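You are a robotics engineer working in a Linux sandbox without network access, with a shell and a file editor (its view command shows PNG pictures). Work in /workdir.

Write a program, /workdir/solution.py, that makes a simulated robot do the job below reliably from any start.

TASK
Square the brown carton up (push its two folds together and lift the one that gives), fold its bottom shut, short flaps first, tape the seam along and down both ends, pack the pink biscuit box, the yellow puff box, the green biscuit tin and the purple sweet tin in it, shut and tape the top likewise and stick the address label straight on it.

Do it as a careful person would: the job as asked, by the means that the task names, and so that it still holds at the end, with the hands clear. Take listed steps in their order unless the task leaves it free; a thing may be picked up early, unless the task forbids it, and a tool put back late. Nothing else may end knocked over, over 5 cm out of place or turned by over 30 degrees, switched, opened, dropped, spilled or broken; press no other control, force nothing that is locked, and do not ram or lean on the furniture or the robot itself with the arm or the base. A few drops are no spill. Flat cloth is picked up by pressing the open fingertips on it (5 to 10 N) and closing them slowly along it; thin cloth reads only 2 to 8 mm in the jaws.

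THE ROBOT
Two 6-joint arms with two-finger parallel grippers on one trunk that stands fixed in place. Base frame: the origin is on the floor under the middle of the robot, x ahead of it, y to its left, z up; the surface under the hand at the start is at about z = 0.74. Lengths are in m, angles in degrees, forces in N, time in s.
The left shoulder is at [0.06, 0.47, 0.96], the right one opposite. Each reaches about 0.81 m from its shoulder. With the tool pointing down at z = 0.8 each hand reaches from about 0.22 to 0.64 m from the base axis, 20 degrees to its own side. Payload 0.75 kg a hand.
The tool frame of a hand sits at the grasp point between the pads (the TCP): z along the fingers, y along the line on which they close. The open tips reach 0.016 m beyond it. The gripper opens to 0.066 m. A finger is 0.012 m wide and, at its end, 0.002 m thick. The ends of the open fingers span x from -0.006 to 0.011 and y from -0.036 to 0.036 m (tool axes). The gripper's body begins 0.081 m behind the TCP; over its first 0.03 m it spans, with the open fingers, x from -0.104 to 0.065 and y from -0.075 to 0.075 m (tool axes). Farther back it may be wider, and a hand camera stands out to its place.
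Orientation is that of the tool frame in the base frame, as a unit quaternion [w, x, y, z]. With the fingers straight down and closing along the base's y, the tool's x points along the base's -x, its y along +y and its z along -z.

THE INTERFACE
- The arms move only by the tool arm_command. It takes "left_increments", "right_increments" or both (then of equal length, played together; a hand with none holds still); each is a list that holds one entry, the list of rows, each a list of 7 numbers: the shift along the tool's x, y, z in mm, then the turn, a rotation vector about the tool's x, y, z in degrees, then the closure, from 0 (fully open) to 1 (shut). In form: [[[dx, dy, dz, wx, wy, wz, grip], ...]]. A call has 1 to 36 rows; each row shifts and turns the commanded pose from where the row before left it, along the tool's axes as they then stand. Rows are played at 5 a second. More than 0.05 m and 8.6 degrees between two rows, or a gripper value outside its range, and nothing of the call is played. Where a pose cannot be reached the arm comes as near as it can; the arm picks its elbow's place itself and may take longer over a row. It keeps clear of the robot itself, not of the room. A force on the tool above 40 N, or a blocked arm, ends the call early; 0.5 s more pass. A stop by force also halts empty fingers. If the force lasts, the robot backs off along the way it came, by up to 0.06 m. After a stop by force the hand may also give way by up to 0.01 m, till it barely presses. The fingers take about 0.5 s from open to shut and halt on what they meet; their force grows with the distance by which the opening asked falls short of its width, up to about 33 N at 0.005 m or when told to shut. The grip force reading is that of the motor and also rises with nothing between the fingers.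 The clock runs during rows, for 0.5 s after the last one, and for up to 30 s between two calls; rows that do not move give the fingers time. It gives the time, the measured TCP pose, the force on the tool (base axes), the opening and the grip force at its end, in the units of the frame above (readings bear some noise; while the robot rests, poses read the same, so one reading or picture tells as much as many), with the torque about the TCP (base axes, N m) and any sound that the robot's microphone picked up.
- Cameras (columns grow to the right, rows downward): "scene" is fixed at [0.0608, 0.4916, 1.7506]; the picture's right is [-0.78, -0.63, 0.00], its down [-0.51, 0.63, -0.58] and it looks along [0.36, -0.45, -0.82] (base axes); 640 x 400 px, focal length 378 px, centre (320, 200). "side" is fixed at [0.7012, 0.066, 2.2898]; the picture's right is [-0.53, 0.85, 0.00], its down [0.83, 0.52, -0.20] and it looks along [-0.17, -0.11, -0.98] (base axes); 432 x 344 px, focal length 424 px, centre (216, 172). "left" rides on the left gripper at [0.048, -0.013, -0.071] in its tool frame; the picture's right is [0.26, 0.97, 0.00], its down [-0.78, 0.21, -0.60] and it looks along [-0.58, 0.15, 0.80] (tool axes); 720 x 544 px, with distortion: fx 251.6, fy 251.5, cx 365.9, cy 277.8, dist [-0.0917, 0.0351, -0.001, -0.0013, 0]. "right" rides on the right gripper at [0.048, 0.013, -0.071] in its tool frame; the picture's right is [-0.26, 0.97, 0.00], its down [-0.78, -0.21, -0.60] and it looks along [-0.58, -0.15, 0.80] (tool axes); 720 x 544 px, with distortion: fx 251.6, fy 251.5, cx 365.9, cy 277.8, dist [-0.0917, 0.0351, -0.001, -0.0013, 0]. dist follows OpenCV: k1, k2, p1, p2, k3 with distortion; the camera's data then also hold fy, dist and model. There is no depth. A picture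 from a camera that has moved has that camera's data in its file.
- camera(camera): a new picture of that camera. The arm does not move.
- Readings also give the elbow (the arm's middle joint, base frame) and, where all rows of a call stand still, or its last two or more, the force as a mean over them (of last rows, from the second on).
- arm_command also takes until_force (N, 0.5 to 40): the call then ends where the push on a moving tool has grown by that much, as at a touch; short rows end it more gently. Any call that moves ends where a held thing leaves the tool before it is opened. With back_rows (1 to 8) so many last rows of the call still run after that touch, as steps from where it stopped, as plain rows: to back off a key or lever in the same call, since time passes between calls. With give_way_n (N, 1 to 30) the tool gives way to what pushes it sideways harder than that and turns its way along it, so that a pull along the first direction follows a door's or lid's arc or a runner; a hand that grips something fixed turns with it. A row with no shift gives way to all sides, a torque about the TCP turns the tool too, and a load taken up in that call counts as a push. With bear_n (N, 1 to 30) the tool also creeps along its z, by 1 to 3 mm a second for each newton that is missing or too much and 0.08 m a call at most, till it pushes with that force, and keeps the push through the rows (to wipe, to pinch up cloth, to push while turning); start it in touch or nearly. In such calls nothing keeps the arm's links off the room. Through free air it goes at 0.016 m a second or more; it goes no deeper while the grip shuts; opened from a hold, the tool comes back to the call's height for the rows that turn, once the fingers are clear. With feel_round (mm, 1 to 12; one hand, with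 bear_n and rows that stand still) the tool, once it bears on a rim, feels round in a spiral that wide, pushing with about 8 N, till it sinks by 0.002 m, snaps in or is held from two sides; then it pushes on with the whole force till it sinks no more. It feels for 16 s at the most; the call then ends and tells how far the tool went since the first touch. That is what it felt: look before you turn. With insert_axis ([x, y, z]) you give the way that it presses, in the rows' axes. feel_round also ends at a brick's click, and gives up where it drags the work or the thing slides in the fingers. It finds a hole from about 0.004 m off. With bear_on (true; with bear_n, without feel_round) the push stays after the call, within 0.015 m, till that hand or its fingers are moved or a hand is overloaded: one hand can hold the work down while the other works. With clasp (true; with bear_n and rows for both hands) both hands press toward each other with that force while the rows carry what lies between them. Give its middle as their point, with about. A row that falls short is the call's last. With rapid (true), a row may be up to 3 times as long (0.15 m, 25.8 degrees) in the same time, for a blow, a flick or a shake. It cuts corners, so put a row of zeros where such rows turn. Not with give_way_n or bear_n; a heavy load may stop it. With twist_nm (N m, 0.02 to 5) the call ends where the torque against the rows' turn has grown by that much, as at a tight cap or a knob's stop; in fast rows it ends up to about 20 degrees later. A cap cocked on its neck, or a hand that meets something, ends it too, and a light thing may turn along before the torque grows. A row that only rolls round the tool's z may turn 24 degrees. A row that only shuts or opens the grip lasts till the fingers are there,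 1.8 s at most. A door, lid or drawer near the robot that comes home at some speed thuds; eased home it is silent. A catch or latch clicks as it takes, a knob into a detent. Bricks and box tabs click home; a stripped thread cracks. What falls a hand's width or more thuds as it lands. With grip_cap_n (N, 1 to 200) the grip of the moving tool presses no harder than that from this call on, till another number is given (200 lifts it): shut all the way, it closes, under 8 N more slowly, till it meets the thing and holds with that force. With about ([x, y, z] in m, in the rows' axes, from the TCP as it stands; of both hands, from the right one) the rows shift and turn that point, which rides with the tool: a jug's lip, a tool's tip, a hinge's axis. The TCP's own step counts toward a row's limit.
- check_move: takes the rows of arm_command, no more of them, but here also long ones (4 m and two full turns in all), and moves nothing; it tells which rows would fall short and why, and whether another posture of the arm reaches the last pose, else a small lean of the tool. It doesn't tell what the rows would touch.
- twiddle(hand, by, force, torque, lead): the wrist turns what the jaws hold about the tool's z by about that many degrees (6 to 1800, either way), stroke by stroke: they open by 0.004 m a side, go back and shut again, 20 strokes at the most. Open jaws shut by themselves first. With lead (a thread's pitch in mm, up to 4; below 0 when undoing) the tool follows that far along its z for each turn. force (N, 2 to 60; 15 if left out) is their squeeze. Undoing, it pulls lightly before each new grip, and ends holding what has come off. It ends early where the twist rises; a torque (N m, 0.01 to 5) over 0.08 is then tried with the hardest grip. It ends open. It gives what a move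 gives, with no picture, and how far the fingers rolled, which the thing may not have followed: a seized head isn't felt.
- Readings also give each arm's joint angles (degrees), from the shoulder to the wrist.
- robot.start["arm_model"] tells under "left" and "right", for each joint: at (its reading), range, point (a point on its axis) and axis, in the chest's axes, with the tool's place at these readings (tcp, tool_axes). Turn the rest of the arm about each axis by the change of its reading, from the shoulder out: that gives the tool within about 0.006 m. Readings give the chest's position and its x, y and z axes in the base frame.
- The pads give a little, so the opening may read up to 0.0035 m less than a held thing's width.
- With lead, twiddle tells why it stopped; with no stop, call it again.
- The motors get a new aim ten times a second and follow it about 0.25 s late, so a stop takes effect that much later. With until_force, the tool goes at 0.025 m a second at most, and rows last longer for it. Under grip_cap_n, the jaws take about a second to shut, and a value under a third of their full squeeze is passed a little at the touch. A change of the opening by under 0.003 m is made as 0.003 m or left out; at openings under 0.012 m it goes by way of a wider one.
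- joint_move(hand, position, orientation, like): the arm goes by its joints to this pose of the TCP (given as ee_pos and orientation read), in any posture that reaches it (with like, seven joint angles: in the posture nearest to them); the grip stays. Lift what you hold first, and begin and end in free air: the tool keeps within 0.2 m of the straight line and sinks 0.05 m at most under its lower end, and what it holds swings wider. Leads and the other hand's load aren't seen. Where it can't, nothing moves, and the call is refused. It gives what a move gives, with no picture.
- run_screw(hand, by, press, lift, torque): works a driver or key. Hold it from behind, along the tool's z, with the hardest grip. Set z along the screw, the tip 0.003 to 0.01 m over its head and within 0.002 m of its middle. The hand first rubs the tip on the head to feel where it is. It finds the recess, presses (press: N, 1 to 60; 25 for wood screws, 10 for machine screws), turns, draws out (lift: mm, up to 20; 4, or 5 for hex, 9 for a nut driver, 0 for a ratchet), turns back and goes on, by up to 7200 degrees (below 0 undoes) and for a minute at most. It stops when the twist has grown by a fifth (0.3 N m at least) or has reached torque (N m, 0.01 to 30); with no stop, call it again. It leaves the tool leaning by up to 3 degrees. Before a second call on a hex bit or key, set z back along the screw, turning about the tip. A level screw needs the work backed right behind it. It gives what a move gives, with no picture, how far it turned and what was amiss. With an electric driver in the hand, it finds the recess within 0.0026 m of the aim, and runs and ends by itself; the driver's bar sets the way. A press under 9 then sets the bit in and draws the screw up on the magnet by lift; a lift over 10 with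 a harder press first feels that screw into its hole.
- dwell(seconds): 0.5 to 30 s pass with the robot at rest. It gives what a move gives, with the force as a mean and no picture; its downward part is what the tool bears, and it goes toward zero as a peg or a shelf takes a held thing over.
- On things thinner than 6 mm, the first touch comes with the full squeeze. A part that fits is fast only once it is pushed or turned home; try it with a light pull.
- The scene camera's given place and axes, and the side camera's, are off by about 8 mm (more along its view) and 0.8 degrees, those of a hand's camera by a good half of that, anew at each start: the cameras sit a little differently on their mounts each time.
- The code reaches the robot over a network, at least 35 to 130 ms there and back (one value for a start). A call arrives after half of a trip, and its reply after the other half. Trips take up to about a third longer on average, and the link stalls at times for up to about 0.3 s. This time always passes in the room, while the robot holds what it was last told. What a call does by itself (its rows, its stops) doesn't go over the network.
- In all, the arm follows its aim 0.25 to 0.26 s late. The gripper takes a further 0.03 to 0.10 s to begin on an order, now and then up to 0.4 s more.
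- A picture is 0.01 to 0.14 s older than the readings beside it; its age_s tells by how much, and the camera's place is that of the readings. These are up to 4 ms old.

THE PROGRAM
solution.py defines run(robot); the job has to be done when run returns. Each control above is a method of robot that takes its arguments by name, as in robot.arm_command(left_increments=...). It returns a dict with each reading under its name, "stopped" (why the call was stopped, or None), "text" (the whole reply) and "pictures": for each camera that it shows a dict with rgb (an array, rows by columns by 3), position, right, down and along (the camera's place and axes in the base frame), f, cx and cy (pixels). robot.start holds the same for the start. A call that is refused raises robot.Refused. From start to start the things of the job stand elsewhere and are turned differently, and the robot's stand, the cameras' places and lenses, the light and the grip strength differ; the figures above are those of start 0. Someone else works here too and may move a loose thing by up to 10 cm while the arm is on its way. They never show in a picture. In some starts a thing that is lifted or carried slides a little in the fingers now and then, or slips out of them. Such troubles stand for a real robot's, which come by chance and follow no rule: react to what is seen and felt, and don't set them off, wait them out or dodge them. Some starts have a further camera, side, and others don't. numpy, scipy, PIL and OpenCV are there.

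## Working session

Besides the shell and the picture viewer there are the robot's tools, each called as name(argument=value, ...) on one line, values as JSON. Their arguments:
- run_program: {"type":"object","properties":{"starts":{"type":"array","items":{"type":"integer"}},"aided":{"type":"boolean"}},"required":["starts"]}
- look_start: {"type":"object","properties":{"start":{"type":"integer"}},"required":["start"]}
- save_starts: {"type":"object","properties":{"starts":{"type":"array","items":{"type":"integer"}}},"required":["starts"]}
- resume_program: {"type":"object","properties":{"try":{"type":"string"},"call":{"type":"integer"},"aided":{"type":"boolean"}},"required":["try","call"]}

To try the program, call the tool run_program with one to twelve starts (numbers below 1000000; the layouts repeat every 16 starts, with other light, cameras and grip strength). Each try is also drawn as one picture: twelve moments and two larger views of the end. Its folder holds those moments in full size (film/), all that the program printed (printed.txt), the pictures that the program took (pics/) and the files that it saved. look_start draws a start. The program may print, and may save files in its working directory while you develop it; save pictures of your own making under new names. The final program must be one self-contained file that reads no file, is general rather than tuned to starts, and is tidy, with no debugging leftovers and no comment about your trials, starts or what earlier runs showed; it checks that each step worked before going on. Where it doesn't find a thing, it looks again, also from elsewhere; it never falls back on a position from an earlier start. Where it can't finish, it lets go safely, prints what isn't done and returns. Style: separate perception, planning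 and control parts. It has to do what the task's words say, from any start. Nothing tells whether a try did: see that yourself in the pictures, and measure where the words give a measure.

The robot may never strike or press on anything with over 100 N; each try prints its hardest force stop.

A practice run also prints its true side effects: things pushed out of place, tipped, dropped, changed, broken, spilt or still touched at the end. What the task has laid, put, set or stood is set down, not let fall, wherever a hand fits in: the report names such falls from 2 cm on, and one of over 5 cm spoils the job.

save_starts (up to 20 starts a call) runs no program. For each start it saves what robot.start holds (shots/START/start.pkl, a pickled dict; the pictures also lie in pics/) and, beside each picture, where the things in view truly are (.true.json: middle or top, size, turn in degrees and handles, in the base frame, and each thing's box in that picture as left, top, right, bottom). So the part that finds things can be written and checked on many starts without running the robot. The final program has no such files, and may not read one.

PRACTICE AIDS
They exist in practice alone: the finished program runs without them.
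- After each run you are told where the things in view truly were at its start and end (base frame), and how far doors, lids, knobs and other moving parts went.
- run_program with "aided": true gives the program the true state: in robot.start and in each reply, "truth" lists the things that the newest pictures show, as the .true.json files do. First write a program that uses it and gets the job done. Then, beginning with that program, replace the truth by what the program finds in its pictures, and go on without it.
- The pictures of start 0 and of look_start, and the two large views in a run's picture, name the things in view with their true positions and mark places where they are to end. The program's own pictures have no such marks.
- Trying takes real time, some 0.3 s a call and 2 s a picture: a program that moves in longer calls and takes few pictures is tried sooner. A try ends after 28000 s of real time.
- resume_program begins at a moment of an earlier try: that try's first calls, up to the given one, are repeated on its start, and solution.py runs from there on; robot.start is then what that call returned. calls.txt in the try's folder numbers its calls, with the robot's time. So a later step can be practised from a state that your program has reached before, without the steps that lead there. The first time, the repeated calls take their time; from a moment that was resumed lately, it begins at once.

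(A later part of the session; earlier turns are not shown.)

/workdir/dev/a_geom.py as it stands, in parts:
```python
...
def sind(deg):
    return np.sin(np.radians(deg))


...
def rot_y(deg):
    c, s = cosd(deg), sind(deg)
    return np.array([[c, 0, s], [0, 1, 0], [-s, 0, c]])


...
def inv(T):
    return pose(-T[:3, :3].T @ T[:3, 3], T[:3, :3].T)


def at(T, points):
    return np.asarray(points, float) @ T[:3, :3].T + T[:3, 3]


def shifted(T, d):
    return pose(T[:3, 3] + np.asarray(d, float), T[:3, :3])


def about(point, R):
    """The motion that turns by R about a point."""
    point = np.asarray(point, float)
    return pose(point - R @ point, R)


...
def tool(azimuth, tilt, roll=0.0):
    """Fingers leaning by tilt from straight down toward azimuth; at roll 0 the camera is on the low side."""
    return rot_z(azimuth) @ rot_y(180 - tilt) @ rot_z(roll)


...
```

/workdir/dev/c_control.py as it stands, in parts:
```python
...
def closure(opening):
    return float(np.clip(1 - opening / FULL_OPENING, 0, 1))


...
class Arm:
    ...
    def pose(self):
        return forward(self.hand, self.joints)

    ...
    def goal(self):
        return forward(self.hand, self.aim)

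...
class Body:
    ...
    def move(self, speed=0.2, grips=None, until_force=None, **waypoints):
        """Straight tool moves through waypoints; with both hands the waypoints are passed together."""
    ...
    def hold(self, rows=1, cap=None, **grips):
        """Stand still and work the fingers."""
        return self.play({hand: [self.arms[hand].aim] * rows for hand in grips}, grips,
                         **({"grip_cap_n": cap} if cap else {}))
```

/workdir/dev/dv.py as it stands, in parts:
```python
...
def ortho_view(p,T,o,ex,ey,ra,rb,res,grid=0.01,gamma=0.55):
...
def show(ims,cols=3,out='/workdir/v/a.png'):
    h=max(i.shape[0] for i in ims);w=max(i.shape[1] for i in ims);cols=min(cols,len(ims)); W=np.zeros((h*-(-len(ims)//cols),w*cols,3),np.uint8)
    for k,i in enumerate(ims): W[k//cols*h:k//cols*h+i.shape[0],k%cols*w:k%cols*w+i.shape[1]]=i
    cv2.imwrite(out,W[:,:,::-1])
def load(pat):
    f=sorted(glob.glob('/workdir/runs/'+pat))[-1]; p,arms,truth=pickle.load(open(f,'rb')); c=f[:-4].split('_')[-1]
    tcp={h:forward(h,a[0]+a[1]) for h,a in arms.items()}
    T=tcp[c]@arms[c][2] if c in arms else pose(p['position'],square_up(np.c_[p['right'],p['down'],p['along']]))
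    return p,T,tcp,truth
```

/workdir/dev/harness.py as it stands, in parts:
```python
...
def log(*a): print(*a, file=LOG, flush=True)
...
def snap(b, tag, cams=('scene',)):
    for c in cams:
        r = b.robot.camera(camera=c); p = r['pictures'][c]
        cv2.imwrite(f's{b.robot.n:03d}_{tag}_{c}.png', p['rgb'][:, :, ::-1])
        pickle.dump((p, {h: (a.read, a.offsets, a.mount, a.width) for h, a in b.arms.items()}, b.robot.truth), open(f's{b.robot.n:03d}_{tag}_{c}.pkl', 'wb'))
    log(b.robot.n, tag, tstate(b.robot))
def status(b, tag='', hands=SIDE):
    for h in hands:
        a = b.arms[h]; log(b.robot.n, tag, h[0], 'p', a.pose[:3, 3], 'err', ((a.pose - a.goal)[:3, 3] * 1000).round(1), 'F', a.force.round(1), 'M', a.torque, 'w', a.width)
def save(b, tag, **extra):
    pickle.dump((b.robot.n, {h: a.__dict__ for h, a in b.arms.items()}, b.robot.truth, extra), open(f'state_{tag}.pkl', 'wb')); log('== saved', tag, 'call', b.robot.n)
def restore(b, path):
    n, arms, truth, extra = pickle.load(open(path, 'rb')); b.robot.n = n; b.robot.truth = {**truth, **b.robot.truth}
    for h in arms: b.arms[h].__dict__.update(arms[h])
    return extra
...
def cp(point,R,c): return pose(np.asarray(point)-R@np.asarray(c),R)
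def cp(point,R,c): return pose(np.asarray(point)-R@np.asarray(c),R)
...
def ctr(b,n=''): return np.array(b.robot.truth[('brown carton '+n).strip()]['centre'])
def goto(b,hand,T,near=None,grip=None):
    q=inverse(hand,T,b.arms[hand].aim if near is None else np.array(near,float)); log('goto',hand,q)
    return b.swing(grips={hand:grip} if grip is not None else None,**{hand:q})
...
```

View /workdir/v/a.png

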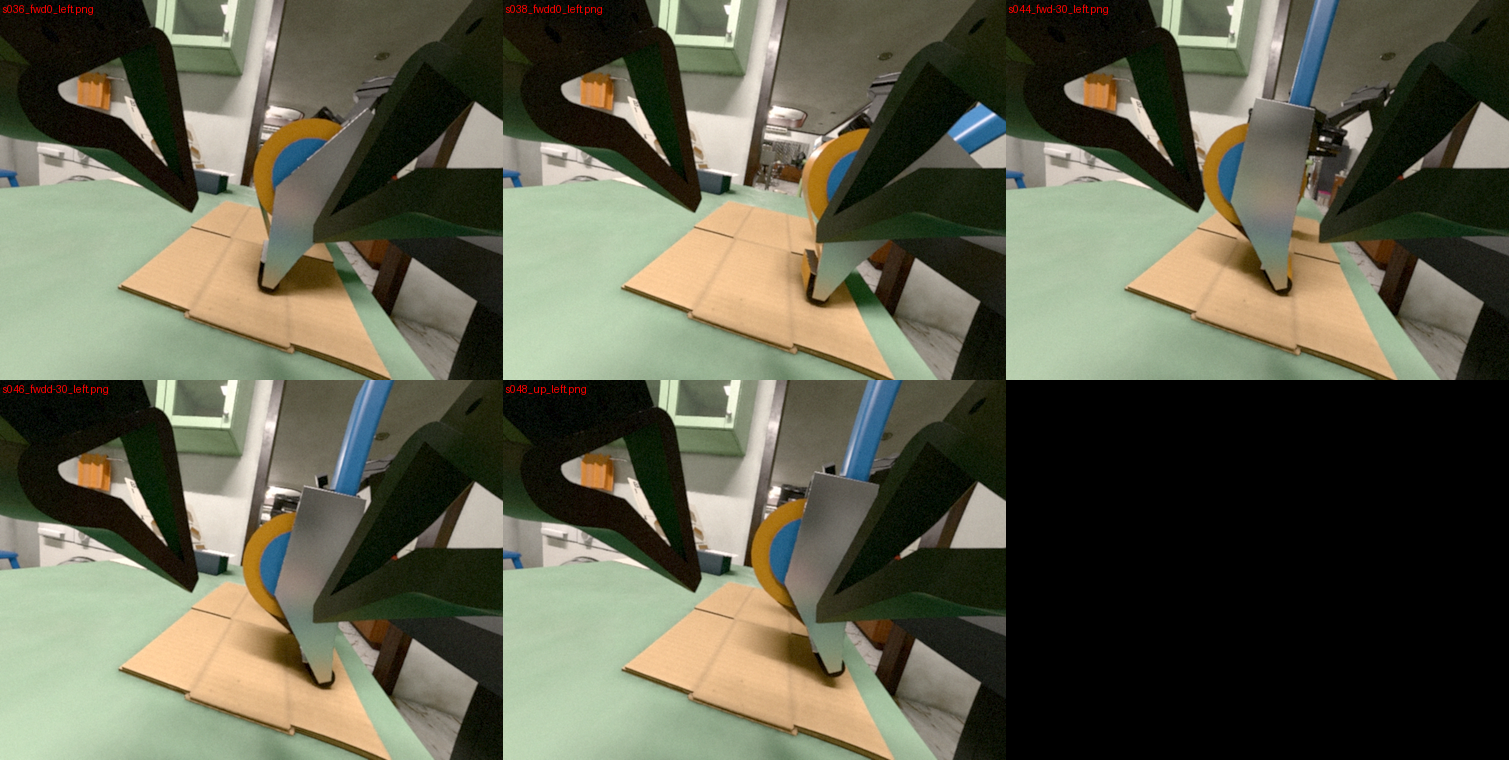

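```bash
cd /workdir; sed -n '/^def vee/,$p' runs/017_start2/solution.py; cut -c1-200 runs/017_start2/log.txt | tail -42; echo; sed -n '/^def experiment/,$p' runs/016_start2/solution.py | head -40; sed -n '/^def experiment/,$p' runs/007_start2/solution.py | head -30
```

```text
def vee(t,y0,x=0.449,w=0.04,tilt=25,up=0.0):
    R=tool(90,tilt,90)
    if R[0,0]>0: R=tool(90,tilt,-90)
    P=np.array([x,y0-0.15*cosd(t),0.7435+0.15*sind(t)]); u=np.array([0,cosd(tilt),sind(tilt)])
    n=np.array([0,-sind(t),-cosd(t)]) if t>90-tilt else -u
    rhs=[x,P[2]+0.0035+up-w/2*u[2],0.0035+P@n+w/2*u@n]
    M=np.linalg.solve(np.array([X,Z,n]),rhs)
    return cp(M,R,(0.0025,0,0.017))
def experiment(b):
    restore(b,'../015_start2/state_at.pkl')
    L,R=b.arms['left'],b.arms['right']
    y0=-0.06-0.07; C=(0.008,0,0.017)
    Tl=cp((0.449,0.164-0.07,0.7455),tool(-90,20,180),C)
    b.move(0.06,right=shifted(vee(26,y0,up=0.008),(0,-0.003,0)))
    b.move(0.04,left=Tl); snap(b,'pushed')
    y0=b.robot.truth['brown carton']['centre'][1]-0.11
    Tl=cp((0.449,y0+0.224,0.760),tool(-90,53),(-0.003,0,0.017))
    b.move(0.15,left=shifted(L.goal,(0,0.01,0.12))); b.swing(left=inverse('left',shifted(Tl,(0,0.005,0.10)),np.array([19,22,103,65,55,-111])))
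    b.move(0.08,left=[shifted(Tl,(0,0.004,0.005)),Tl],right=vee(26,y0,up=0.008)); status(b,'at')
    b.move(0.03,left=shifted(Tl,(0,0,-0.008))); Tl0=L.goal; status(b,'low'); save(b,'at')
    last=26
    for t,up,fy,fz in ((60,0.003,3,-2),(80,0,4,-4),(93,0,4,-10)):
        R.push=np.array([0,fy,fz]); L.push=np.array([0,-2,0])
        b.move(0.05,left=Tl0,right=[vee(a,y0,up=up) for a in np.linspace(last,t,7)[1:]]); last=t; status(b,f'a{t}'); snap(b,f'a{t}')
    save(b,'a94')
    R.push=np.array([0,3,-13]); b.hold(3,right=R.grip); L.push=np.zeros(3)
    b.move(0.05,left=shifted(Tl,(0,0.02,0.01))); b.move(0.15,left=shifted(Tl,(0,0.18,0.12))); status(b,'alone'); snap(b,'alone')
    if ang(b,'left wall')<85: return
    for t,fy,fz in ((105,2,-10),(120,1,-6),(135,0,-4),(150,0,-3)):
        R.push=np.array([0,fy,fz])
        b.move(0.05,right=[vee(a,y0) for a in np.linspace(last,t,5)[1:]]); last=t; status(b,f'a{t}',['right']); snap(b,f'a{t}'); save(b,f'a{t}')
    R.push=np.zeros(3)
    for t in (120,90,70):
        b.move(0.05,right=[vee(a,y0,up=0.004) for a in np.linspace(last,t,5)[1:]]) if t>70 else b.move(0.05,right=shifted(R.goal,(0,-0.08,0.02))); last=t; snap(b,f'r{t}')
    b.robot.dwell(seconds=10); snap(b,'w'); save(b,'free')
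59 pushed carton [0.45, -0.018, 0.742] yaw -90.0 tilt 0 bbf~0 btf=0 bw=154 fbf~-0 ftf~0 lbf=0 ltf=0 lw=26 rbf=-0 rtf=-0 rw=26 
62 at l p [0.449 0.113 0.767] err [-0.3  1.8 -0.4] F [-2.9  1.6  3.1] M [-0.05  0.05 -0.18] w 0.0657
62 at r p [ 0.452 -0.255  0.829] err [ 0.6 -1.8  0.9] F [-2.6 -1.7  1.1] M [-0.04  0.09  0.09] w 0.0399
63 low l p [0.449 0.113 0.759] err [-0.3  1.2 -0.9] F [-3.1  1.9  2.8] M [-0.07  0.04 -0.11] w 0.0657
63 low r p [ 0.452 -0.255  0.829] err [ 0.7 -1.7  1. ] F [-2.  -1.3  0.9] M [-0.03  0.07  0.08] w 0.0399
== saved at call 63
64 a60 l p [0.45  0.114 0.758] err [ 1.4  2.5 -1.5] F [-1.9  4.6  2.9] M [-0.11 -0.04  0.09] w 0.0653
64 a60 r p [ 0.456 -0.198  0.888] err [ 4.  -6.9  1.3] F [-3.3 -7.7  5.9] M [-0.21  0.09 -0.05] w 0.0406
65 a60 carton [0.453, -0.011, 0.742] yaw -90.0 tilt 0 bbf=0 btf=0 bw=125 fbf~-0 ftf~0 lbf=0 ltf=0 lw=56 rbf=-0 rtf=-0 rw=56 
66 a80 l p [0.454 0.118 0.759] err [ 5.3  6.8 -1.3] F [0.1 7.2 2.4] M [ 0.    0.06 -0.28] w 0.0657
66 a80 r p [ 0.457 -0.145  0.912] err [ 5.8 -1.1 10.5] F [-3.3 -7.7 14.7] M [-0.26  0.08 -0.05] w 0.0396
67 a80 carton [0.455, -0.01, 0.742] yaw -90.0 tilt 0 bbf=0 btf=0 bw=102 fbf~-0 ftf~0 lbf=0 ltf=0 lw=78 rbf=-0 rtf=-0 rw=78 
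68 a93 l p [0.456 0.12  0.758] err [ 6.9  8.7 -1.4] F [0.8 7.4 0.7] M [-0.09  0.07 -0.29] w 0.0657
68 a93 r p [ 0.457 -0.111  0.916] err [ 5.5  2.  12.3] F [ 0.8 -4.8 17.6] M [-0.25  0.1  -0.01] w 0.0389
69 a93 carton [0.455, -0.011, 0.742] yaw -90.0 tilt 0 bbf=0 btf=0 bw=89 fbf~-0 ftf~0 lbf=0 ltf=0 lw=91 rbf=-0 rtf=-0 rw=91 
== saved a94 call 69
72 alone l p [0.449 0.292 0.887] err [-0.2  0.4 -0.9] F [ 5.2  0.1 -2.6] M [ 0.04 -0.08  0.06] w 0.0657
72 alone r p [ 0.457 -0.111  0.916] err [ 5.3  2.2 12.2] F [ 0.3 -2.7 18.7] M [-0.22  0.02 -0.08] w 0.0389
73 alone carton [0.455, -0.011, 0.742] yaw -90.0 tilt 0 bbf=0 btf=0 bw=89 fbf~-0 ftf~0 lbf=0 ltf~0 lw=91 rbf=-0 rtf=-0 rw=91 
74 a105 r p [ 0.457 -0.081  0.913] err [ 5.   4.1 14.4] F [ 0.9 -1.8 16.3] M [-0.06 -0.01 -0.05] w 0.0386
75 a105 carton [0.455, -0.011, 0.742] yaw -90.0 tilt 0 bbf=0 btf=0 bw=77 fbf~-0 ftf~0 lbf=0 ltf~0 lw=103 rbf=-0 rtf=-0 rw=103 
== saved a105 call 75
76 a120 r p [ 0.446 -0.05   0.88 ] err [-5.7  4.3 -4.3] F [-4.1 -2.3  3.5] M [-0.01  0.1   0.05] w 0.0396
77 a120 carton [0.444, -0.049, 0.742] yaw -89.0 tilt 0 bbf=0 btf=0 bw=49 fbf=0 ftf=0 lbf~0 ltf~0 lw=131 rbf=-0 rtf=-0 rw=132 
== saved a120 call 77
78 a135 r p [ 0.459 -0.031  0.873] err [ 7.  -1.5 13.2] F [-5.9 -9.3 16.8] M [-0.37  0.24  0.02] w 0.0396
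79 a135 carton [0.457, -0.036, 0.742] yaw -90.0 tilt 0 bbf=0 btf=0 bw=45 fbf=0 ftf=0 lbf~0 ltf~0 lw~131 rbf=-0 rtf=-0 rw=135 
== saved a135 call 79
80 a150 r p [ 0.469 -0.013  0.873] err [17.   4.4 44.2] F [-4.1 -7.2 29. ] M [-0.69  0.33  0.07] w 0.0389
81 a150 carton [0.467, -0.017, 0.742] yaw -90.0 tilt 0 bbf=0 btf=0 bw=45 fbf=0 ftf=0 lbf~0 ltf~0 lw~131 rbf=-0 rtf=-0 rw=135 
== saved a150 call 81
83 r120 carton [0.447, -0.041, 0.743] yaw -87.0 tilt 1 bbf=0 btf=0 bw=52 fbf=0 ftf=1 lbf~0 ltf~0 lw~131 rbf=-0 rtf=-0 rw=128 
85 r90 carton [0.447, -0.087, 0.745] yaw -87.0 tilt 2 bbf=0 btf=0 bw=64 fbf=0 ftf=1 lbf~0 ltf~0 lw=116 rbf=-0 rtf=-0 rw=116 
87 r70 carton [0.448, -0.166, 0.755] yaw -87.0 tilt 6 bbf=0 btf=0 bw=70 fbf=0 ftf~1 lbf~0 ltf~0 lw=110 rbf=-0 rtf=-0 rw=110 
89 w carton [0.447, -0.172, 0.756] yaw -88.0 tilt 7 bbf=0 btf=0 bw=69 fbf=0 ftf~1 lbf~0 ltf~0 lw=111 rbf=-0 rtf=-0 rw=111 
== saved free call 89

def experiment(b):
    restore(b,'../015_start2/state_at.pkl')
    L,R=b.arms['left'],b.arms['right']
    y0=-0.06-0.07; C=(0.008,0,0.017)
    Tl=cp((0.449,0.164-0.07,0.7455),tool(-90,20,180),C)
    b.move(0.06,right=shifted(vee(26,y0,up=0.008),(0,-0.003,0)))
    b.move(0.04,left=Tl); snap(b,'pushed')
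    y0=b.robot.truth['brown carton']['centre'][1]-0.11
    Tl=cp((0.449,y0+0.224,0.749),tool(-90,42,180),C)
    b.move(0.06,left=[shifted(L.goal,(0,0.005,0.01)),shifted(Tl,(0,0.004,0.005)),Tl],right=vee(26,y0,up=0.008)); status(b,'at')
    last=26
    for t,up,fy,fz in ((60,0.003,3,-2),(80,0,4,-4),(94,0,4,-10)):
        R.push=np.array([0,fy,fz]); L.push=np.array([0,-2,0])
        b.move(0.05,left=Tl,right=[vee(a,y0,up=up) for a in np.linspace(last,t,7)[1:]]); last=t; status(b,f'a{t}'); snap(b,f'a{t}')
    save(b,'a94')
    R.push=np.array([0,3,-13]); b.hold(3,right=R.grip); L.push=np.zeros(3)
    b.move(0.05,left=shifted(Tl,(0,0.02,0.01))); b.move(0.15,left=shifted(Tl,(0,0.18,0.12))); status(b,'alone'); snap(b,'alone')
    if ang(b,'left wall')<85: return
    for t,fy,fz in ((105,2,-10),(120,1,-6),(135,0,-4),(150,0,-3)):
        R.push=np.array([0,fy,fz])
        b.move(0.05,right=[vee(a,y0) for a in np.linspace(last,t,5)[1:]]); last=t; status(b,f'a{t}',['right']); snap(b,f'a{t}'); save(b,f'a{t}')
    R.push=np.zeros(3)
    for t in (120,90,70):
        b.move(0.05,right=[vee(a,y0,up=0.004) for a in np.linspace(last,t,5)[1:]]) if t>70 else b.move(0.05,right=shifted(R.goal,(0,-0.08,0.02))); last=t; snap(b,f'r{t}')
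    b.robot.dwell(seconds=10); snap(b,'w'); save(b,'free')
def experiment(b):
    known(b)
    b.place('left',pose((0.35,0.3,1.0),tool(0,0))); b.place('right',pose((0.35,-0.3,1.0),tool(0,0))); status(b,'home')
    L=pose((0.42,0.12,0.92),tool(0,0))
    b.swing(left=L,right=pose((0.45,-0.08,0.96),tool(70,65,0))); status(b,'a'); snap(b,'h0',['right'])
    b.swing(left=pose((0.42,0.12,0.92),tool(-90,0))); snap(b,'h1',['right'])
    b.swing(left=pose((0.42,0.12,0.92),tool(90,0)),grips={'left':closure(0.002)}); snap(b,'h2',['right'])
    b.swing(left=pose((0.42,0.12,0.92),tool(0,0)));snap(b,'h3',['right','left'])
    # squaring
    Rl=tool(-90,25); Rr=tool(90,25)
    pl=np.array([0.45,0.172,0.742]); pr=np.array([0.45,-0.235,0.742])
    b.swing(left=tip_pose(pl+[0,0,.08],Rl),right=tip_pose(pr+[0,0,.08],Rr),grips={'left':0})
    b.move(0.1,left=tip_pose(pl+[0,0,.012],Rl),right=tip_pose(pr+[0,0,.012],Rr)); status(b,'above')
    b.move(0.02,left=tip_pose(pl+[0,0,.002],Rl),right=tip_pose(pr+[0,0,.002],Rr)); status(b,'low')
    snap(b,'low',['left','right','scene']); save(b,'low')
```

```bash
cd /workdir; grep -h "   !" runs/*/log.txt | sed 's/^   ! [0-9]* [0-9.]* //' | cut -c1-330 | sort | uniq | awk '{k=substr($0,1,28); c[k]++; if(c[k]<=2) print}' | head -30
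```

```text
right hand out of reach, approached as far as the arm can: row 2 (row 2: the arm can't take that pose from this posture; short by 0.004 m and 0.0 degrees)
right hand out of reach, approached as far as the arm can: row 5 (row 5: joint 6 at its end (1 is at the shoulder); short by 0.007 m and 1.0 degrees)
stopped in row 10 (left hand): the force on the tool passed its limit at 40 N (the readings are from after the stop); the commanded pose is now the measured one
stopped in row 13 (right hand): the arm was blocked (hand on something outside); the commanded pose is now the measured one
stopped in row 3 (left hand): the force on the tool passed its limit at 40 N (the readings are from after the stop); the commanded pose is now the measured one
stopped in row 8 (right hand): the arm was blocked (hand on something outside); the commanded pose is now the measured one
```

```bash
cd /workdir/dev; grep -h "reach" ../runs/*/log.txt | cut -c1-330 | head; cat >> harness.py <<'EOF'
def with_x(az,tilt,want):
    return max((tool(az,tilt,r) for r in (0,90,-90,180)),key=lambda R:R[:,0]@np.array(want,float))
EOF
cat > e4.py <<'EOF'
def experiment(b):
    restore(b,'../017_start2/state_a94.pkl'); L,R=b.arms['left'],b.arms['right']
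    R.push=np.array([0,3,-13]); b.hold(3,right=R.grip); L.push=np.zeros(3)
    b.move(0.05,left=shifted(L.goal,(0,0.02,0.02))); b.move(0.15,left=shifted(L.goal,(0,0.0,0.11)))
    c=ctr(b); x,y=c[0]-0.002,c[1]; z=0.853; C=(0.0025,0,0.017)
    Tl=cp((x,y+0.1135,z),with_x(-90,90,X),C)
    goto(b,'left',shifted(Tl,(0,0.03,0.02))); b.move(0.05,left=[shifted(Tl,(0,0.01,0)),Tl]); status(b,'at'); snap(b,'at')
    L.push=np.array([0,-4,0.]); R.push=np.array([0,5,-3.]); b.hold(2,left=0,right=R.grip)
    s=-np.sign(R.goal[2,1]); low=at(R.goal,(0.0025,s*0.02,0.017)); low[1]=y-0.1135; log('low',low)
    R.push=np.array([0,5,0.]); L.push=np.array([0,-5,0.])
    Rr=lambda t: with_x(90,t,-X)
    b.move(0.05,right=[cp(low+[0,0,dz],Rr(t),(0.0025,s*0.021,0.017)) for t,dz in ((35,-0.002),(50,-0.006),(65,-0.012))]); status(b,'rolled'); snap(b,'rolled')
    low[2]=z
    b.move(0.02,right=cp(low,Rr(65),(0.0025,s*0.001,0.017)),grips={'right':list(np.linspace(R.grip,closure(0.002),7)[1:])}); Tr=R.goal
    L.push=np.array([0,-8,0.]); R.push=np.array([0,8,0.]); b.hold(3,left=0,right=R.grip); status(b,'clamp'); snap(b,'clamp'); save(b,'clamp')
    P=np.array([x,y,z]); 
    def M(a,d): return pose(d)@about(P,rot_y(a))
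    keys=[(0,(0,0,0.02)),(10,(-0.005,0,0.05)),(30,(-0.01,0,0.075)),(60,(-0.01,0,0.075)),(80,(-0.01,0,0.05)),(90,(-0.01,0,0.025))]
    b.move(0.08,left=[M(a,d)@Tl for a,d in keys[:3]],right=[shifted(Tr,d) for a,d in keys[:3]]); status(b,'mid'); snap(b,'mid')
    b.move(0.08,left=[M(a,d)@Tl for a,d in keys[3:]],right=[shifted(Tr,d) for a,d in keys[3:]]); status(b,'up'); snap(b,'up')
    d=(-0.01,0,0.009); b.move(0.03,left=M(90,d)@Tl,right=shifted(Tr,d)); status(b,'down'); snap(b,'down'); save(b,'down')
    L.push=np.zeros(3); R.push=np.zeros(3)
    b.move(0.03,left=shifted(L.goal,(0,0.015,0)),right=shifted(R.goal,(0,-0.015,0))); b.move(0.1,left=shifted(L.goal,(0,0.06,0.06)),right=shifted(R.goal,(0,-0.06,0.06))); snap(b,'free',['scene','left','right']); save(b,'free')
    for n,t in b.robot.truth.items():
        if 'carton' in n: log(t)
EOF
./mk e4.py
```

```text
chk  None None None None None None ['right hand would fall short: row 1 (row 1: joint 5 at its end (1 is at the shoulder); short by 0.565 m and 0.0 degrees; no clear posture reaches the last pose from here)']
chk  None None None None None None ['every row is in reach']
far 46.3 [0.5624, -0.27, 1.0249] [-1.7, -0.5, 0.2] None 0.0 23.6 None ['right hand out of reach, approached as far as the arm can: row 11 (row 11: the arm is stretched; short by 0.016 m and 0.0 degrees)', 'stops so far: 1, the hardest at 45 N']
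   ! 82 139.4 right hand out of reach, approached as far as the arm can: row 6 (row 6: the arm would meet the robot's body; short by 0.016 m and 2.0 degrees)
    raise Trouble(f"the {self.hand} hand cannot reach {np.round(T[:3, 3], 3)}")
<run_path>.Trouble: the right hand cannot reach [ 0.47  -0.09   0.956]
   ! 4 7.7 right hand out of reach, approached as far as the arm can: row 8 (row 8: the arm can't take that pose from this posture; short by 0.006 m and 1.0 degrees)
   ! 27 49.1 right hand out of reach, approached as far as the arm can: row 5 (row 5: joint 6 at its end (1 is at the shoulder); short by 0.007 m and 1.0 degrees)
   ! 29 53.0 right hand out of reach, approached as far as the arm can: row 8 (row 8: joint 6 at its end (1 is at the shoulder); short by 0.01 m and 1.0 degrees)
   ! 32 57.2 right hand out of reach, approached as far as the arm can: row 5 (row 5: the arm can't take that pose from this posture; short by 0.008 m and 0.0 degrees)
```

resume_program(try="017_start2", call=69, aided=true)

```text
start 2: the program ran to its end; ended at 119 s after 15 calls; force stops 1, the hardest at 46 N; side effects: post carton right is still touched; post carton back is still touched; picture: runs/029_start2/film.png
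truly, at the start (base frame, m): brown carton middle [0.45, 0.045, 0.742], turned -90.0 degrees; pink biscuit box middle [0.372, 0.39, 0.766], turned -90.0 degrees; brown carton inside top [0.407, 0.045, 0.818], turned -90.0 degrees; yellow puff box middle [0.468, 0.39, 0.766], turned -90.0 degrees; green biscuit tin middle [0.372, 0.282, 0.766], turned -90.0 degrees; purple sweet tin middle [0.468, 0.282, 0.766], turned -90.0 degrees; address label middle [0.654, -0.345, 0.815], turned -90.0 degrees; order board middle [0.42, 0.345, 0.744], turned -90.0 degrees; brown carton back bottom flap middle [0.363, -0.105, 0.751], turned to 0.0 degrees (shut 90.0, open 0.0); brown carton front bottom flap middle [0.363, 0.045, 0.742], turned to 0.0 degrees (shut 90.0, open 0.0); brown carton left bottom flap middle [0.367, 0.08, 0.748], turned to 0.0 degrees (shut 90.0, open 0.0); brown carton right bottom flap middle [0.367, -0.14, 0.744], turned to -0.0 degrees (shut 90.0, open 0.0); brown carton back wall middle [0.45, -0.105, 0.751], turned to 178.0 degrees (shut 90.0, open 0.0); brown carton left wall middle [0.45, 0.08, 0.748], turned to 2.0 degrees (shut 90.0, open 0.0); brown carton right wall middle [0.45, -0.14, 0.744], turned to 2.0 degrees (shut 90.0, open 0.0); brown carton back top flap middle [0.536, -0.105, 0.751], turned to 0.0 degrees (shut 90.0, open 0.0)
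truly, at the end (base frame, m): brown carton middle [0.424, 0.037, 0.769], turned -88.0 degrees; pink biscuit box middle [0.372, 0.39, 0.766], turned -90.0 degrees; yellow puff box middle [0.468, 0.39, 0.766], turned -90.0 degrees; green biscuit tin middle [0.372, 0.282, 0.766], turned -90.0 degrees; purple sweet tin middle [0.473, 0.284, 0.766], turned -90.0 degrees; address label middle [0.654, -0.345, 0.815], turned -90.0 degrees; brown carton right wall middle [0.428, -0.089, 0.87], turned to 62.1 degrees (shut 90.0, open 0.0); brown carton back wall middle [0.425, 0.002, 0.918], turned to 117.9 degrees (shut 90.0, open 0.0); brown carton right top flap middle [0.511, -0.086, 0.87], turned to -0.1 degrees (shut 90.0, open 0.0); brown carton left wall middle [0.42, 0.128, 0.817], turned to 62.1 degrees (shut 90.0, open 0.0); brown carton right bottom flap middle [0.346, -0.092, 0.87], turned to -0.0 degrees (shut 90.0, open 0.0); brown carton back top flap middle [0.511, 0.005, 0.918], turned to 0.0 degrees (shut 90.0, open 0.0); brown carton left top flap middle [0.503, 0.131, 0.817], turned to 0.0 degrees (shut 90.0, open 0.0); brown carton back bottom flap middle [0.339, -0.001, 0.918], turned to 0.0 degrees (shut 90.0, open 0.0); brown carton left bottom flap middle [0.338, 0.125, 0.817], turned to 0.8 degrees (shut 90.0, open 0.0); brown carton front top flap middle [0.51, 0.04, 0.769], turned to 0.5 degrees (shut 90.0, open 0.0)
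truly, parts that move: brown carton back bottom flap turns from 90 (shut) to 0 (open) degrees: 0 at the start, 0 to 0 on the way, 0 at the end; brown carton front bottom flap turns from 90 (shut) to 0 (open) degrees: 0 at the start, 0 to 0.1 on the way, 0.1 at the end; brown carton left bottom flap turns from 90 (shut) to 0 (open) degrees: 0 at the start, 0 to 0.8 on the way, 0.8 at the end; brown carton right bottom flap turns from 90 (shut) to 0 (open) degrees: -0 at the start, -0 to -0 on the way, -0 at the end; brown carton back wall turns from 90 (shut) to 0 (open) degrees: 178 at the start, 79.2 to 178 on the way, 117.9 at the end; brown carton left wall turns from 90 (shut) to 0 (open) degrees: 2 at the start, 2 to 100.9 on the way, 62.1 at the end; brown carton right wall turns from 90 (shut) to 0 (open) degrees: 2 at the start, 2 to 100.9 on the way, 62.1 at the end; brown carton back top flap turns from 90 (shut) to 0 (open) degrees: 0 at the start, 0 to 0 on the way, 0 at the end
EXC
```

```bash
cd /workdir; dev/last "s*_scene.png" -c 4 -s 1 --crop 160,40,560,340 | cut -c1-220
```

```text
029_start2/
goto left [ 17.149  44.89  104.127 104.818  81.269 119.846]
   ! 75 108.6 stopped in row 3 (left hand): the force on the tool passed its limit at 46 N (the readings are from after the stop); the commanded pose is now the measured one
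75 at l p [0.467 0.147 0.926] err [0. 0. 0.] F [ 2.2 -0.5  3. ] M [-0.11  0.05  0.05] w 0.0647
75 at r p [ 0.445 -0.105  0.9  ] err [-6.1  8.5 -3.8] F [ 0.4 -0.3  0.9] M [-0.09  0.04  0.05] w 0.0399
76 at carton [0.46, -0.009, 0.742] yaw -92.0 tilt 0 bbf=0 btf=0 bw=80 fbf=0 ftf=0 lbf=1 ltf=0 lw=100 rbf=-0 rtf=-0 rw=100 
low [ 0.449 -0.124  0.88 ]
78 rolled l p [0.462 0.14  0.928] err [-4.8 -7.6  2.5] F [-0.1  0.9  2.1] M [-0.04  0.    0.01] w 0.0653
78 rolled r p [ 0.444 -0.114  0.906] err [-7.  16.6 11.9] F [ 1.1 -0.6  1.3] M [-0.06 -0.03 -0.01] w 0.0399
79 rolled carton [0.462, 0.0, 0.742] yaw -90.0 tilt 0 bbf=0 btf=0 bw=87 fbf=0 ftf~0 lbf=1 ltf=0 lw=93 rbf=-0 rtf=-0 rw=93 
81 clamp l p [0.463 0.142 0.928] err [-3.7 -5.8  2.5] F [0.5 5.4 2.3] M [ 0.02  0.04 -0.07] w 0.0653
81 clamp r p [ 0.451 -0.118  0.895] err [-0.9 21.1 33.9] F [-2.1 -5.9 18.1] M [ 0.35  0.13 -0.06] w 0.0043
82 clamp carton [0.46, 0.001, 0.742] yaw -92.0 tilt 0 bbf=0 btf=0 bw=86 fbf=0 ftf~0 lbf=1 ltf=0 lw=94 rbf=-0 rtf=-0 rw=94 
== saved clamp call 82
83 mid l p [0.432 0.11  0.934] err [-8.9 -9.7  5. ] F [ 4.2  1.9 -2.7] M [ 0.    0.   -0.08] w 0.0657
83 mid r p [ 0.434 -0.124  0.947] err [-7.3 15.6 10.9] F [ 4.5 -0.3 -1.4] M [-0.03 -0.01 -0.13] w 0.002
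84 mid carton [0.424, 0.037, 0.769] yaw -88.0 tilt 14 bbf=0 btf=0 bw=118 fbf~0 ftf=0 lbf=1 ltf=0 lw=62 rbf=-0 rtf=-0 rw=62 
Traceback (most recent call last):
  File "solution.py", line 456, in run
    try: experiment(b)
         ~~~~~~~~~~^^^
  File "solution.py", line 500, in experiment
    b.move(0.08,left=[M(a,d)@Tl for a,d in keys[3:]],right=[shifted(Tr,d) for a,d in keys[3:]]); status(b,'up'); snap(b,'up')
    ~~~~~~^^^^^^^^^^^^^^^^^^^^^^^^^^^^^^^^^^^^^^^^^^^^^^^^^^^^^^^^^^^^^^^^^^^^^^^^^^^^^^^^^^^^^
  File "solution.py", line 385, in move
    paths = {hand: self.arms[hand].joints_along(p) for hand, p in poses.items()}
                   ~~~~~~~~~~~~~~~~~~~~~~~~~~~~^^^
  File "solution.py", line 264, in joints_along
    raise Trouble(f"the {self.hand} hand cannot reach {np.round(T[:3, 3], 3)}")
<run_path>.Trouble: the left hand cannot reach [0.441 0.12  0.93 ]
```

View /workdir/v/a.png

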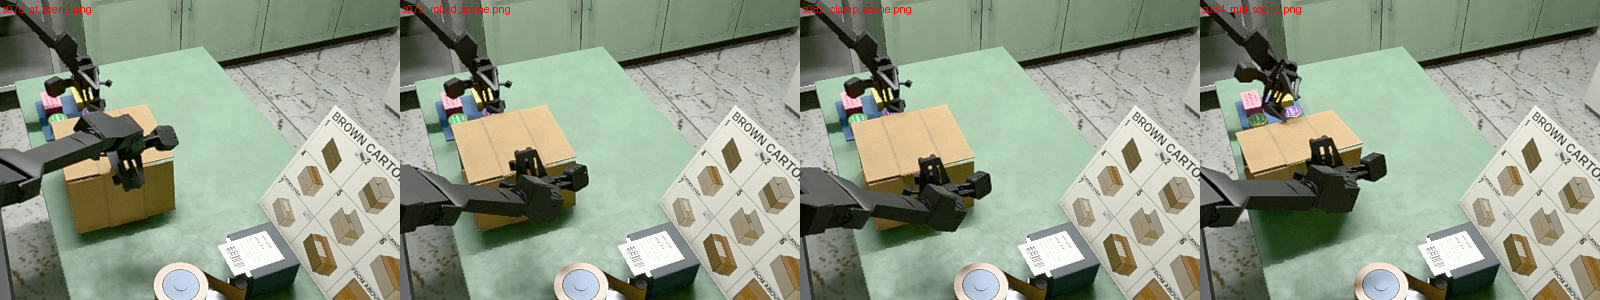

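```bash
cd /workdir; ls runs/007_start2/; cat > /tmp/a.py <<'EOF'
exec(open('/workdir/dev/dv.py').read())
ims=[]
for tag,ex,ey in (('h0',0,2),('h1',1,2),('h2',1,2),('h3',0,2)):
    p,T,tcp,truth=load(f'007*/s*_{tag}_right.pkl'); H=tcp['left']
    print(tag, at(inv(H),T[:3,3]))
    ims.append(ortho_view(p,T,H[:3,3],H[:3,ex],-H[:3,ey],(-0.14,0.14),(-0.03,0.26),0.0004,0.02,0.45))
show(ims,2)
EOF
python3 /tmp/a.py
```

```text
calls.txt
film
film.png
log.txt
pics
printed.txt
s004_h0_right.pkl
s004_h0_right.png
s006_h1_right.pkl
s006_h1_right.png
s008_h2_right.pkl
s008_h2_right.png
s010_h3_right.pkl
s010_h3_right.png
s011_h3_left.pkl
s011_h3_left.png
s015_low_left.pkl
s015_low_left.png
s016_low_right.pkl
s016_low_right.png
s017_low_scene.pkl
s017_low_scene.png
solution.py
state_low.pkl
h0 [ 0.005 -0.271 -0.032]
h1 [-0.27  -0.005 -0.032]
h2 [ 0.269  0.005 -0.03 ]
h3 [ 0.007 -0.269 -0.03 ]
```

View /workdir/v/a.png

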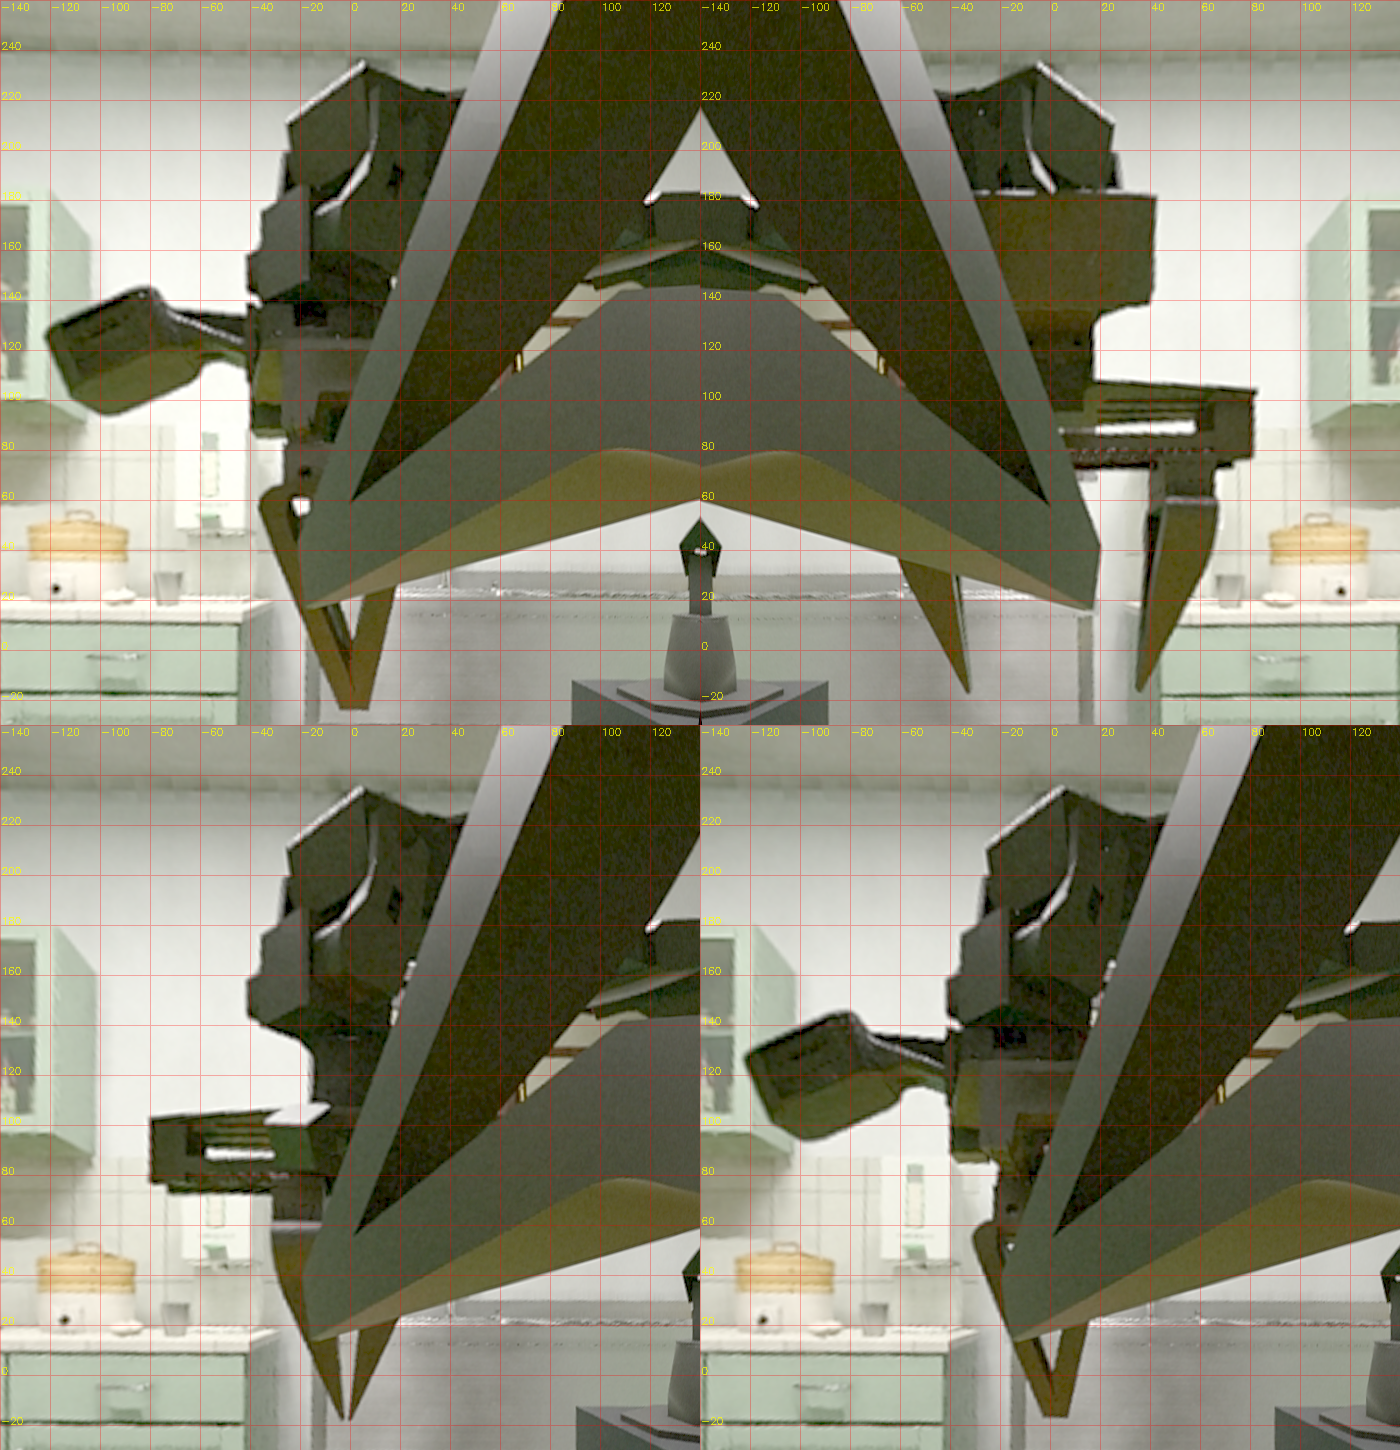

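```bash
cd /workdir/dev; cat > e4.py <<'EOF'
def onwall(P,normal,line,tilt):
    """open hand with both tips on a wall: tips along 'line', hand dipped about it"""
    z=-np.asarray(normal,float); R=np.c_[np.cross(line,z),line,z]@rot_y(tilt)
    return cp(P,R,(0.0025+0.0055*np.clip(-tilt/5,-1,1),0,0.017))
def experiment(b):
    restore(b,'../017_start2/state_a94.pkl'); L,R=b.arms['left'],b.arms['right']
    R.push=np.array([0,3,-13]); b.hold(3,right=R.grip); L.push=np.zeros(3)
    b.move(0.05,left=shifted(L.goal,(0,0.02,0.02))); b.move(0.15,left=shifted(L.goal,(0,0.0,0.11)))
    c=ctr(b); x,y=c[0]-0.002,c[1]; z=0.853; C=(0.0025,0,0.017)
    Tl=cp((x,y+0.1135,z),with_x(-90,90,-X),C); line=Tl[:3,1]; log(line)
    goto(b,'left',shifted(Tl,(0,0.03,0.02))); b.move(0.05,left=[shifted(Tl,(0,0.01,0)),Tl]); status(b,'at'); snap(b,'at')
    L.push=np.array([0,-4,0.]); R.push=np.array([0,5,-3.]); b.hold(2,left=0,right=R.grip)
    s=-np.sign(R.goal[2,1]); low=at(R.goal,(0.0025,s*0.02,0.017)); low[1]=y-0.1135; log('low',low)
    R.push=np.array([0,5,0.]); L.push=np.array([0,-5,0.])
    Rr=lambda t: with_x(90,t,-X)
    b.move(0.05,right=[cp(low+[0,0,dz],Rr(t),(0.0025,s*0.021,0.017)) for t,dz in ((35,-0.002),(50,-0.010),(65,-0.027))]); status(b,'rolled'); snap(b,'rolled')
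    low[2]=z
    b.move(0.02,right=cp(low,Rr(65),(0.0025,s*0.001,0.017)),grips={'right':list(np.linspace(R.grip,closure(0.002),7)[1:])}); Tr=R.goal
    L.push=np.array([0,-8,0.]); R.push=np.array([0,8,0.]); b.hold(3,left=0,right=R.grip); status(b,'clamp'); snap(b,'clamp'); save(b,'clamp')
    P=np.array([x,y+0.1135,z])
    def Lp(a,d): return onwall(P+d,Y,rot_y(a)@line,-35*sind(a)**2)
    keys=[(0,(0,0,0.02)),(10,(-0.005,0,0.05)),(30,(-0.01,0,0.075)),(60,(-0.01,0,0.075)),(80,(-0.01,0,0.05)),(90,(-0.01,0,0.025))]
    log(Lp(90,np.zeros(3)))
    if Lp(90,np.zeros(3))[2,2]>0: return
    b.move(0.08,left=[Lp(a,d) for a,d in keys[:3]],right=[shifted(Tr,d) for a,d in keys[:3]]); status(b,'mid'); snap(b,'mid')
    b.move(0.08,left=[Lp(a,d) for a,d in keys[3:]],right=[shifted(Tr,d) for a,d in keys[3:]]); status(b,'up'); snap(b,'up')
    d=(-0.01,0,0.009); b.move(0.03,left=Lp(90,d),right=shifted(Tr,d)); status(b,'down'); snap(b,'down'); save(b,'down')
    L.push=np.zeros(3); R.push=np.zeros(3)
    b.move(0.03,left=shifted(L.goal,(0,0.015,0)),right=shifted(R.goal,(0,-0.015,0))); b.move(0.1,left=shifted(L.goal,(0,0.06,0.06)),right=shifted(R.goal,(0,-0.06,0.06))); snap(b,'free',['scene','left','right']); save(b,'free')
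    for n,t in b.robot.truth.items():
        if 'carton' in n: log(t)
EOF
./mk e4.py; python3 - <<'EOF'
exec(open('/workdir/dev/dv.py').read())
R=max((tool(-90,90,r) for r in (0,90,-90,180)),key=lambda R:-R[0,0]); line=rot_y(90)@R[:,1]; z=-Y
print(np.c_[np.cross(line,z),line,z]@rot_y(-35))
EOF
```

```text
[[-0.    -1.     0.   ]
 [-0.574 -0.    -0.819]
 [ 0.819 -0.    -0.574]]
```

resume_program(try="017_start2", call=69, aided=true)

```text
start 2: the program ran to its end; ended at 120 s after 23 calls; force stops 0; side effects: none; picture: runs/030_start2/film.png
truly, at the start (base frame, m): brown carton middle [0.45, 0.045, 0.742], turned -90.0 degrees; pink biscuit box middle [0.372, 0.39, 0.766], turned -90.0 degrees; brown carton inside top [0.407, 0.045, 0.818], turned -90.0 degrees; yellow puff box middle [0.468, 0.39, 0.766], turned -90.0 degrees; green biscuit tin middle [0.372, 0.282, 0.766], turned -90.0 degrees; purple sweet tin middle [0.468, 0.282, 0.766], turned -90.0 degrees; address label middle [0.654, -0.345, 0.815], turned -90.0 degrees; order board middle [0.42, 0.345, 0.744], turned -90.0 degrees; brown carton back bottom flap middle [0.363, -0.105, 0.751], turned to 0.0 degrees (shut 90.0, open 0.0); brown carton front bottom flap middle [0.363, 0.045, 0.742], turned to 0.0 degrees (shut 90.0, open 0.0); brown carton left bottom flap middle [0.367, 0.08, 0.748], turned to 0.0 degrees (shut 90.0, open 0.0); brown carton right bottom flap middle [0.367, -0.14, 0.744], turned to -0.0 degrees (shut 90.0, open 0.0); brown carton back wall middle [0.45, -0.105, 0.751], turned to 178.0 degrees (shut 90.0, open 0.0); brown carton left wall middle [0.45, 0.08, 0.748], turned to 2.0 degrees (shut 90.0, open 0.0); brown carton right wall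 middle [0.45, -0.14, 0.744], turned to 2.0 degrees (shut 90.0, open 0.0); brown carton back top flap middle [0.536, -0.105, 0.751], turned to 0.0 degrees (shut 90.0, open 0.0)
truly, at the end (base frame, m): brown carton middle [0.448, 0.049, 0.742], turned -91.0 degrees; pink biscuit box middle [0.372, 0.39, 0.766], turned -90.0 degrees; brown carton inside top [0.406, 0.05, 0.818], turned -91.0 degrees; yellow puff box middle [0.468, 0.39, 0.766], turned -90.0 degrees; green biscuit tin middle [0.372, 0.282, 0.766], turned -90.0 degrees; purple sweet tin middle [0.473, 0.284, 0.766], turned -90.0 degrees; address label middle [0.654, -0.345, 0.815], turned -90.0 degrees; brown carton left wall middle [0.449, 0.109, 0.799], turned to 46.5 degrees (shut 90.0, open 0.0); brown carton right wall middle [0.444, -0.114, 0.797], turned to 46.5 degrees (shut 90.0, open 0.0); brown carton left bottom flap middle [0.367, 0.111, 0.799], turned to 0.0 degrees (shut 90.0, open 0.0); brown carton back wall middle [0.446, -0.054, 0.854], turned to 133.5 degrees (shut 90.0, open 0.0); brown carton left top flap middle [0.532, 0.107, 0.799], turned to 0.0 degrees (shut 90.0, open 0.0); brown carton right top flap middle [0.527, -0.115, 0.797], turned to -0.1 degrees (shut 90.0, open 0.0); brown carton right bottom flap middle [0.362, -0.111, 0.797], turned to -0.0 degrees (shut 90.0, open 0.0); brown carton back top flap middle [0.532, -0.056, 0.853], turned to 1.6 degrees (shut 90.0, open 0.0); brown carton back bottom flap middle [0.359, -0.052, 0.854], turned to 0.1 degrees (shut 90.0, open 0.0)
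truly, parts that move: brown carton back bottom flap turns from 90 (shut) to 0 (open) degrees: 0 at the start, 0 to 0.1 on the way, 0.1 at the end; brown carton front bottom flap turns from 90 (shut) to 0 (open) degrees: 0 at the start, 0 to 0.4 on the way, 0.3 at the end; brown carton left bottom flap turns from 90 (shut) to 0 (open) degrees: 0 at the start, 0 to 0 on the way, 0 at the end; brown carton right bottom flap turns from 90 (shut) to 0 (open) degrees: -0 at the start, -0 to -0 on the way, -0 at the end; brown carton back wall turns from 90 (shut) to 0 (open) degrees: 178 at the start, 79.2 to 178 on the way, 133.5 at the end; brown carton left wall turns from 90 (shut) to 0 (open) degrees: 2 at the start, 2 to 100.8 on the way, 46.5 at the end; brown carton right wall turns from 90 (shut) to 0 (open) degrees: 2 at the start, 2 to 100.8 on the way, 46.5 at the end; brown carton back top flap turns from 90 (shut) to 0 (open) degrees: 0 at the start, 0 to 1.6 on the way, 1.6 at the end
```

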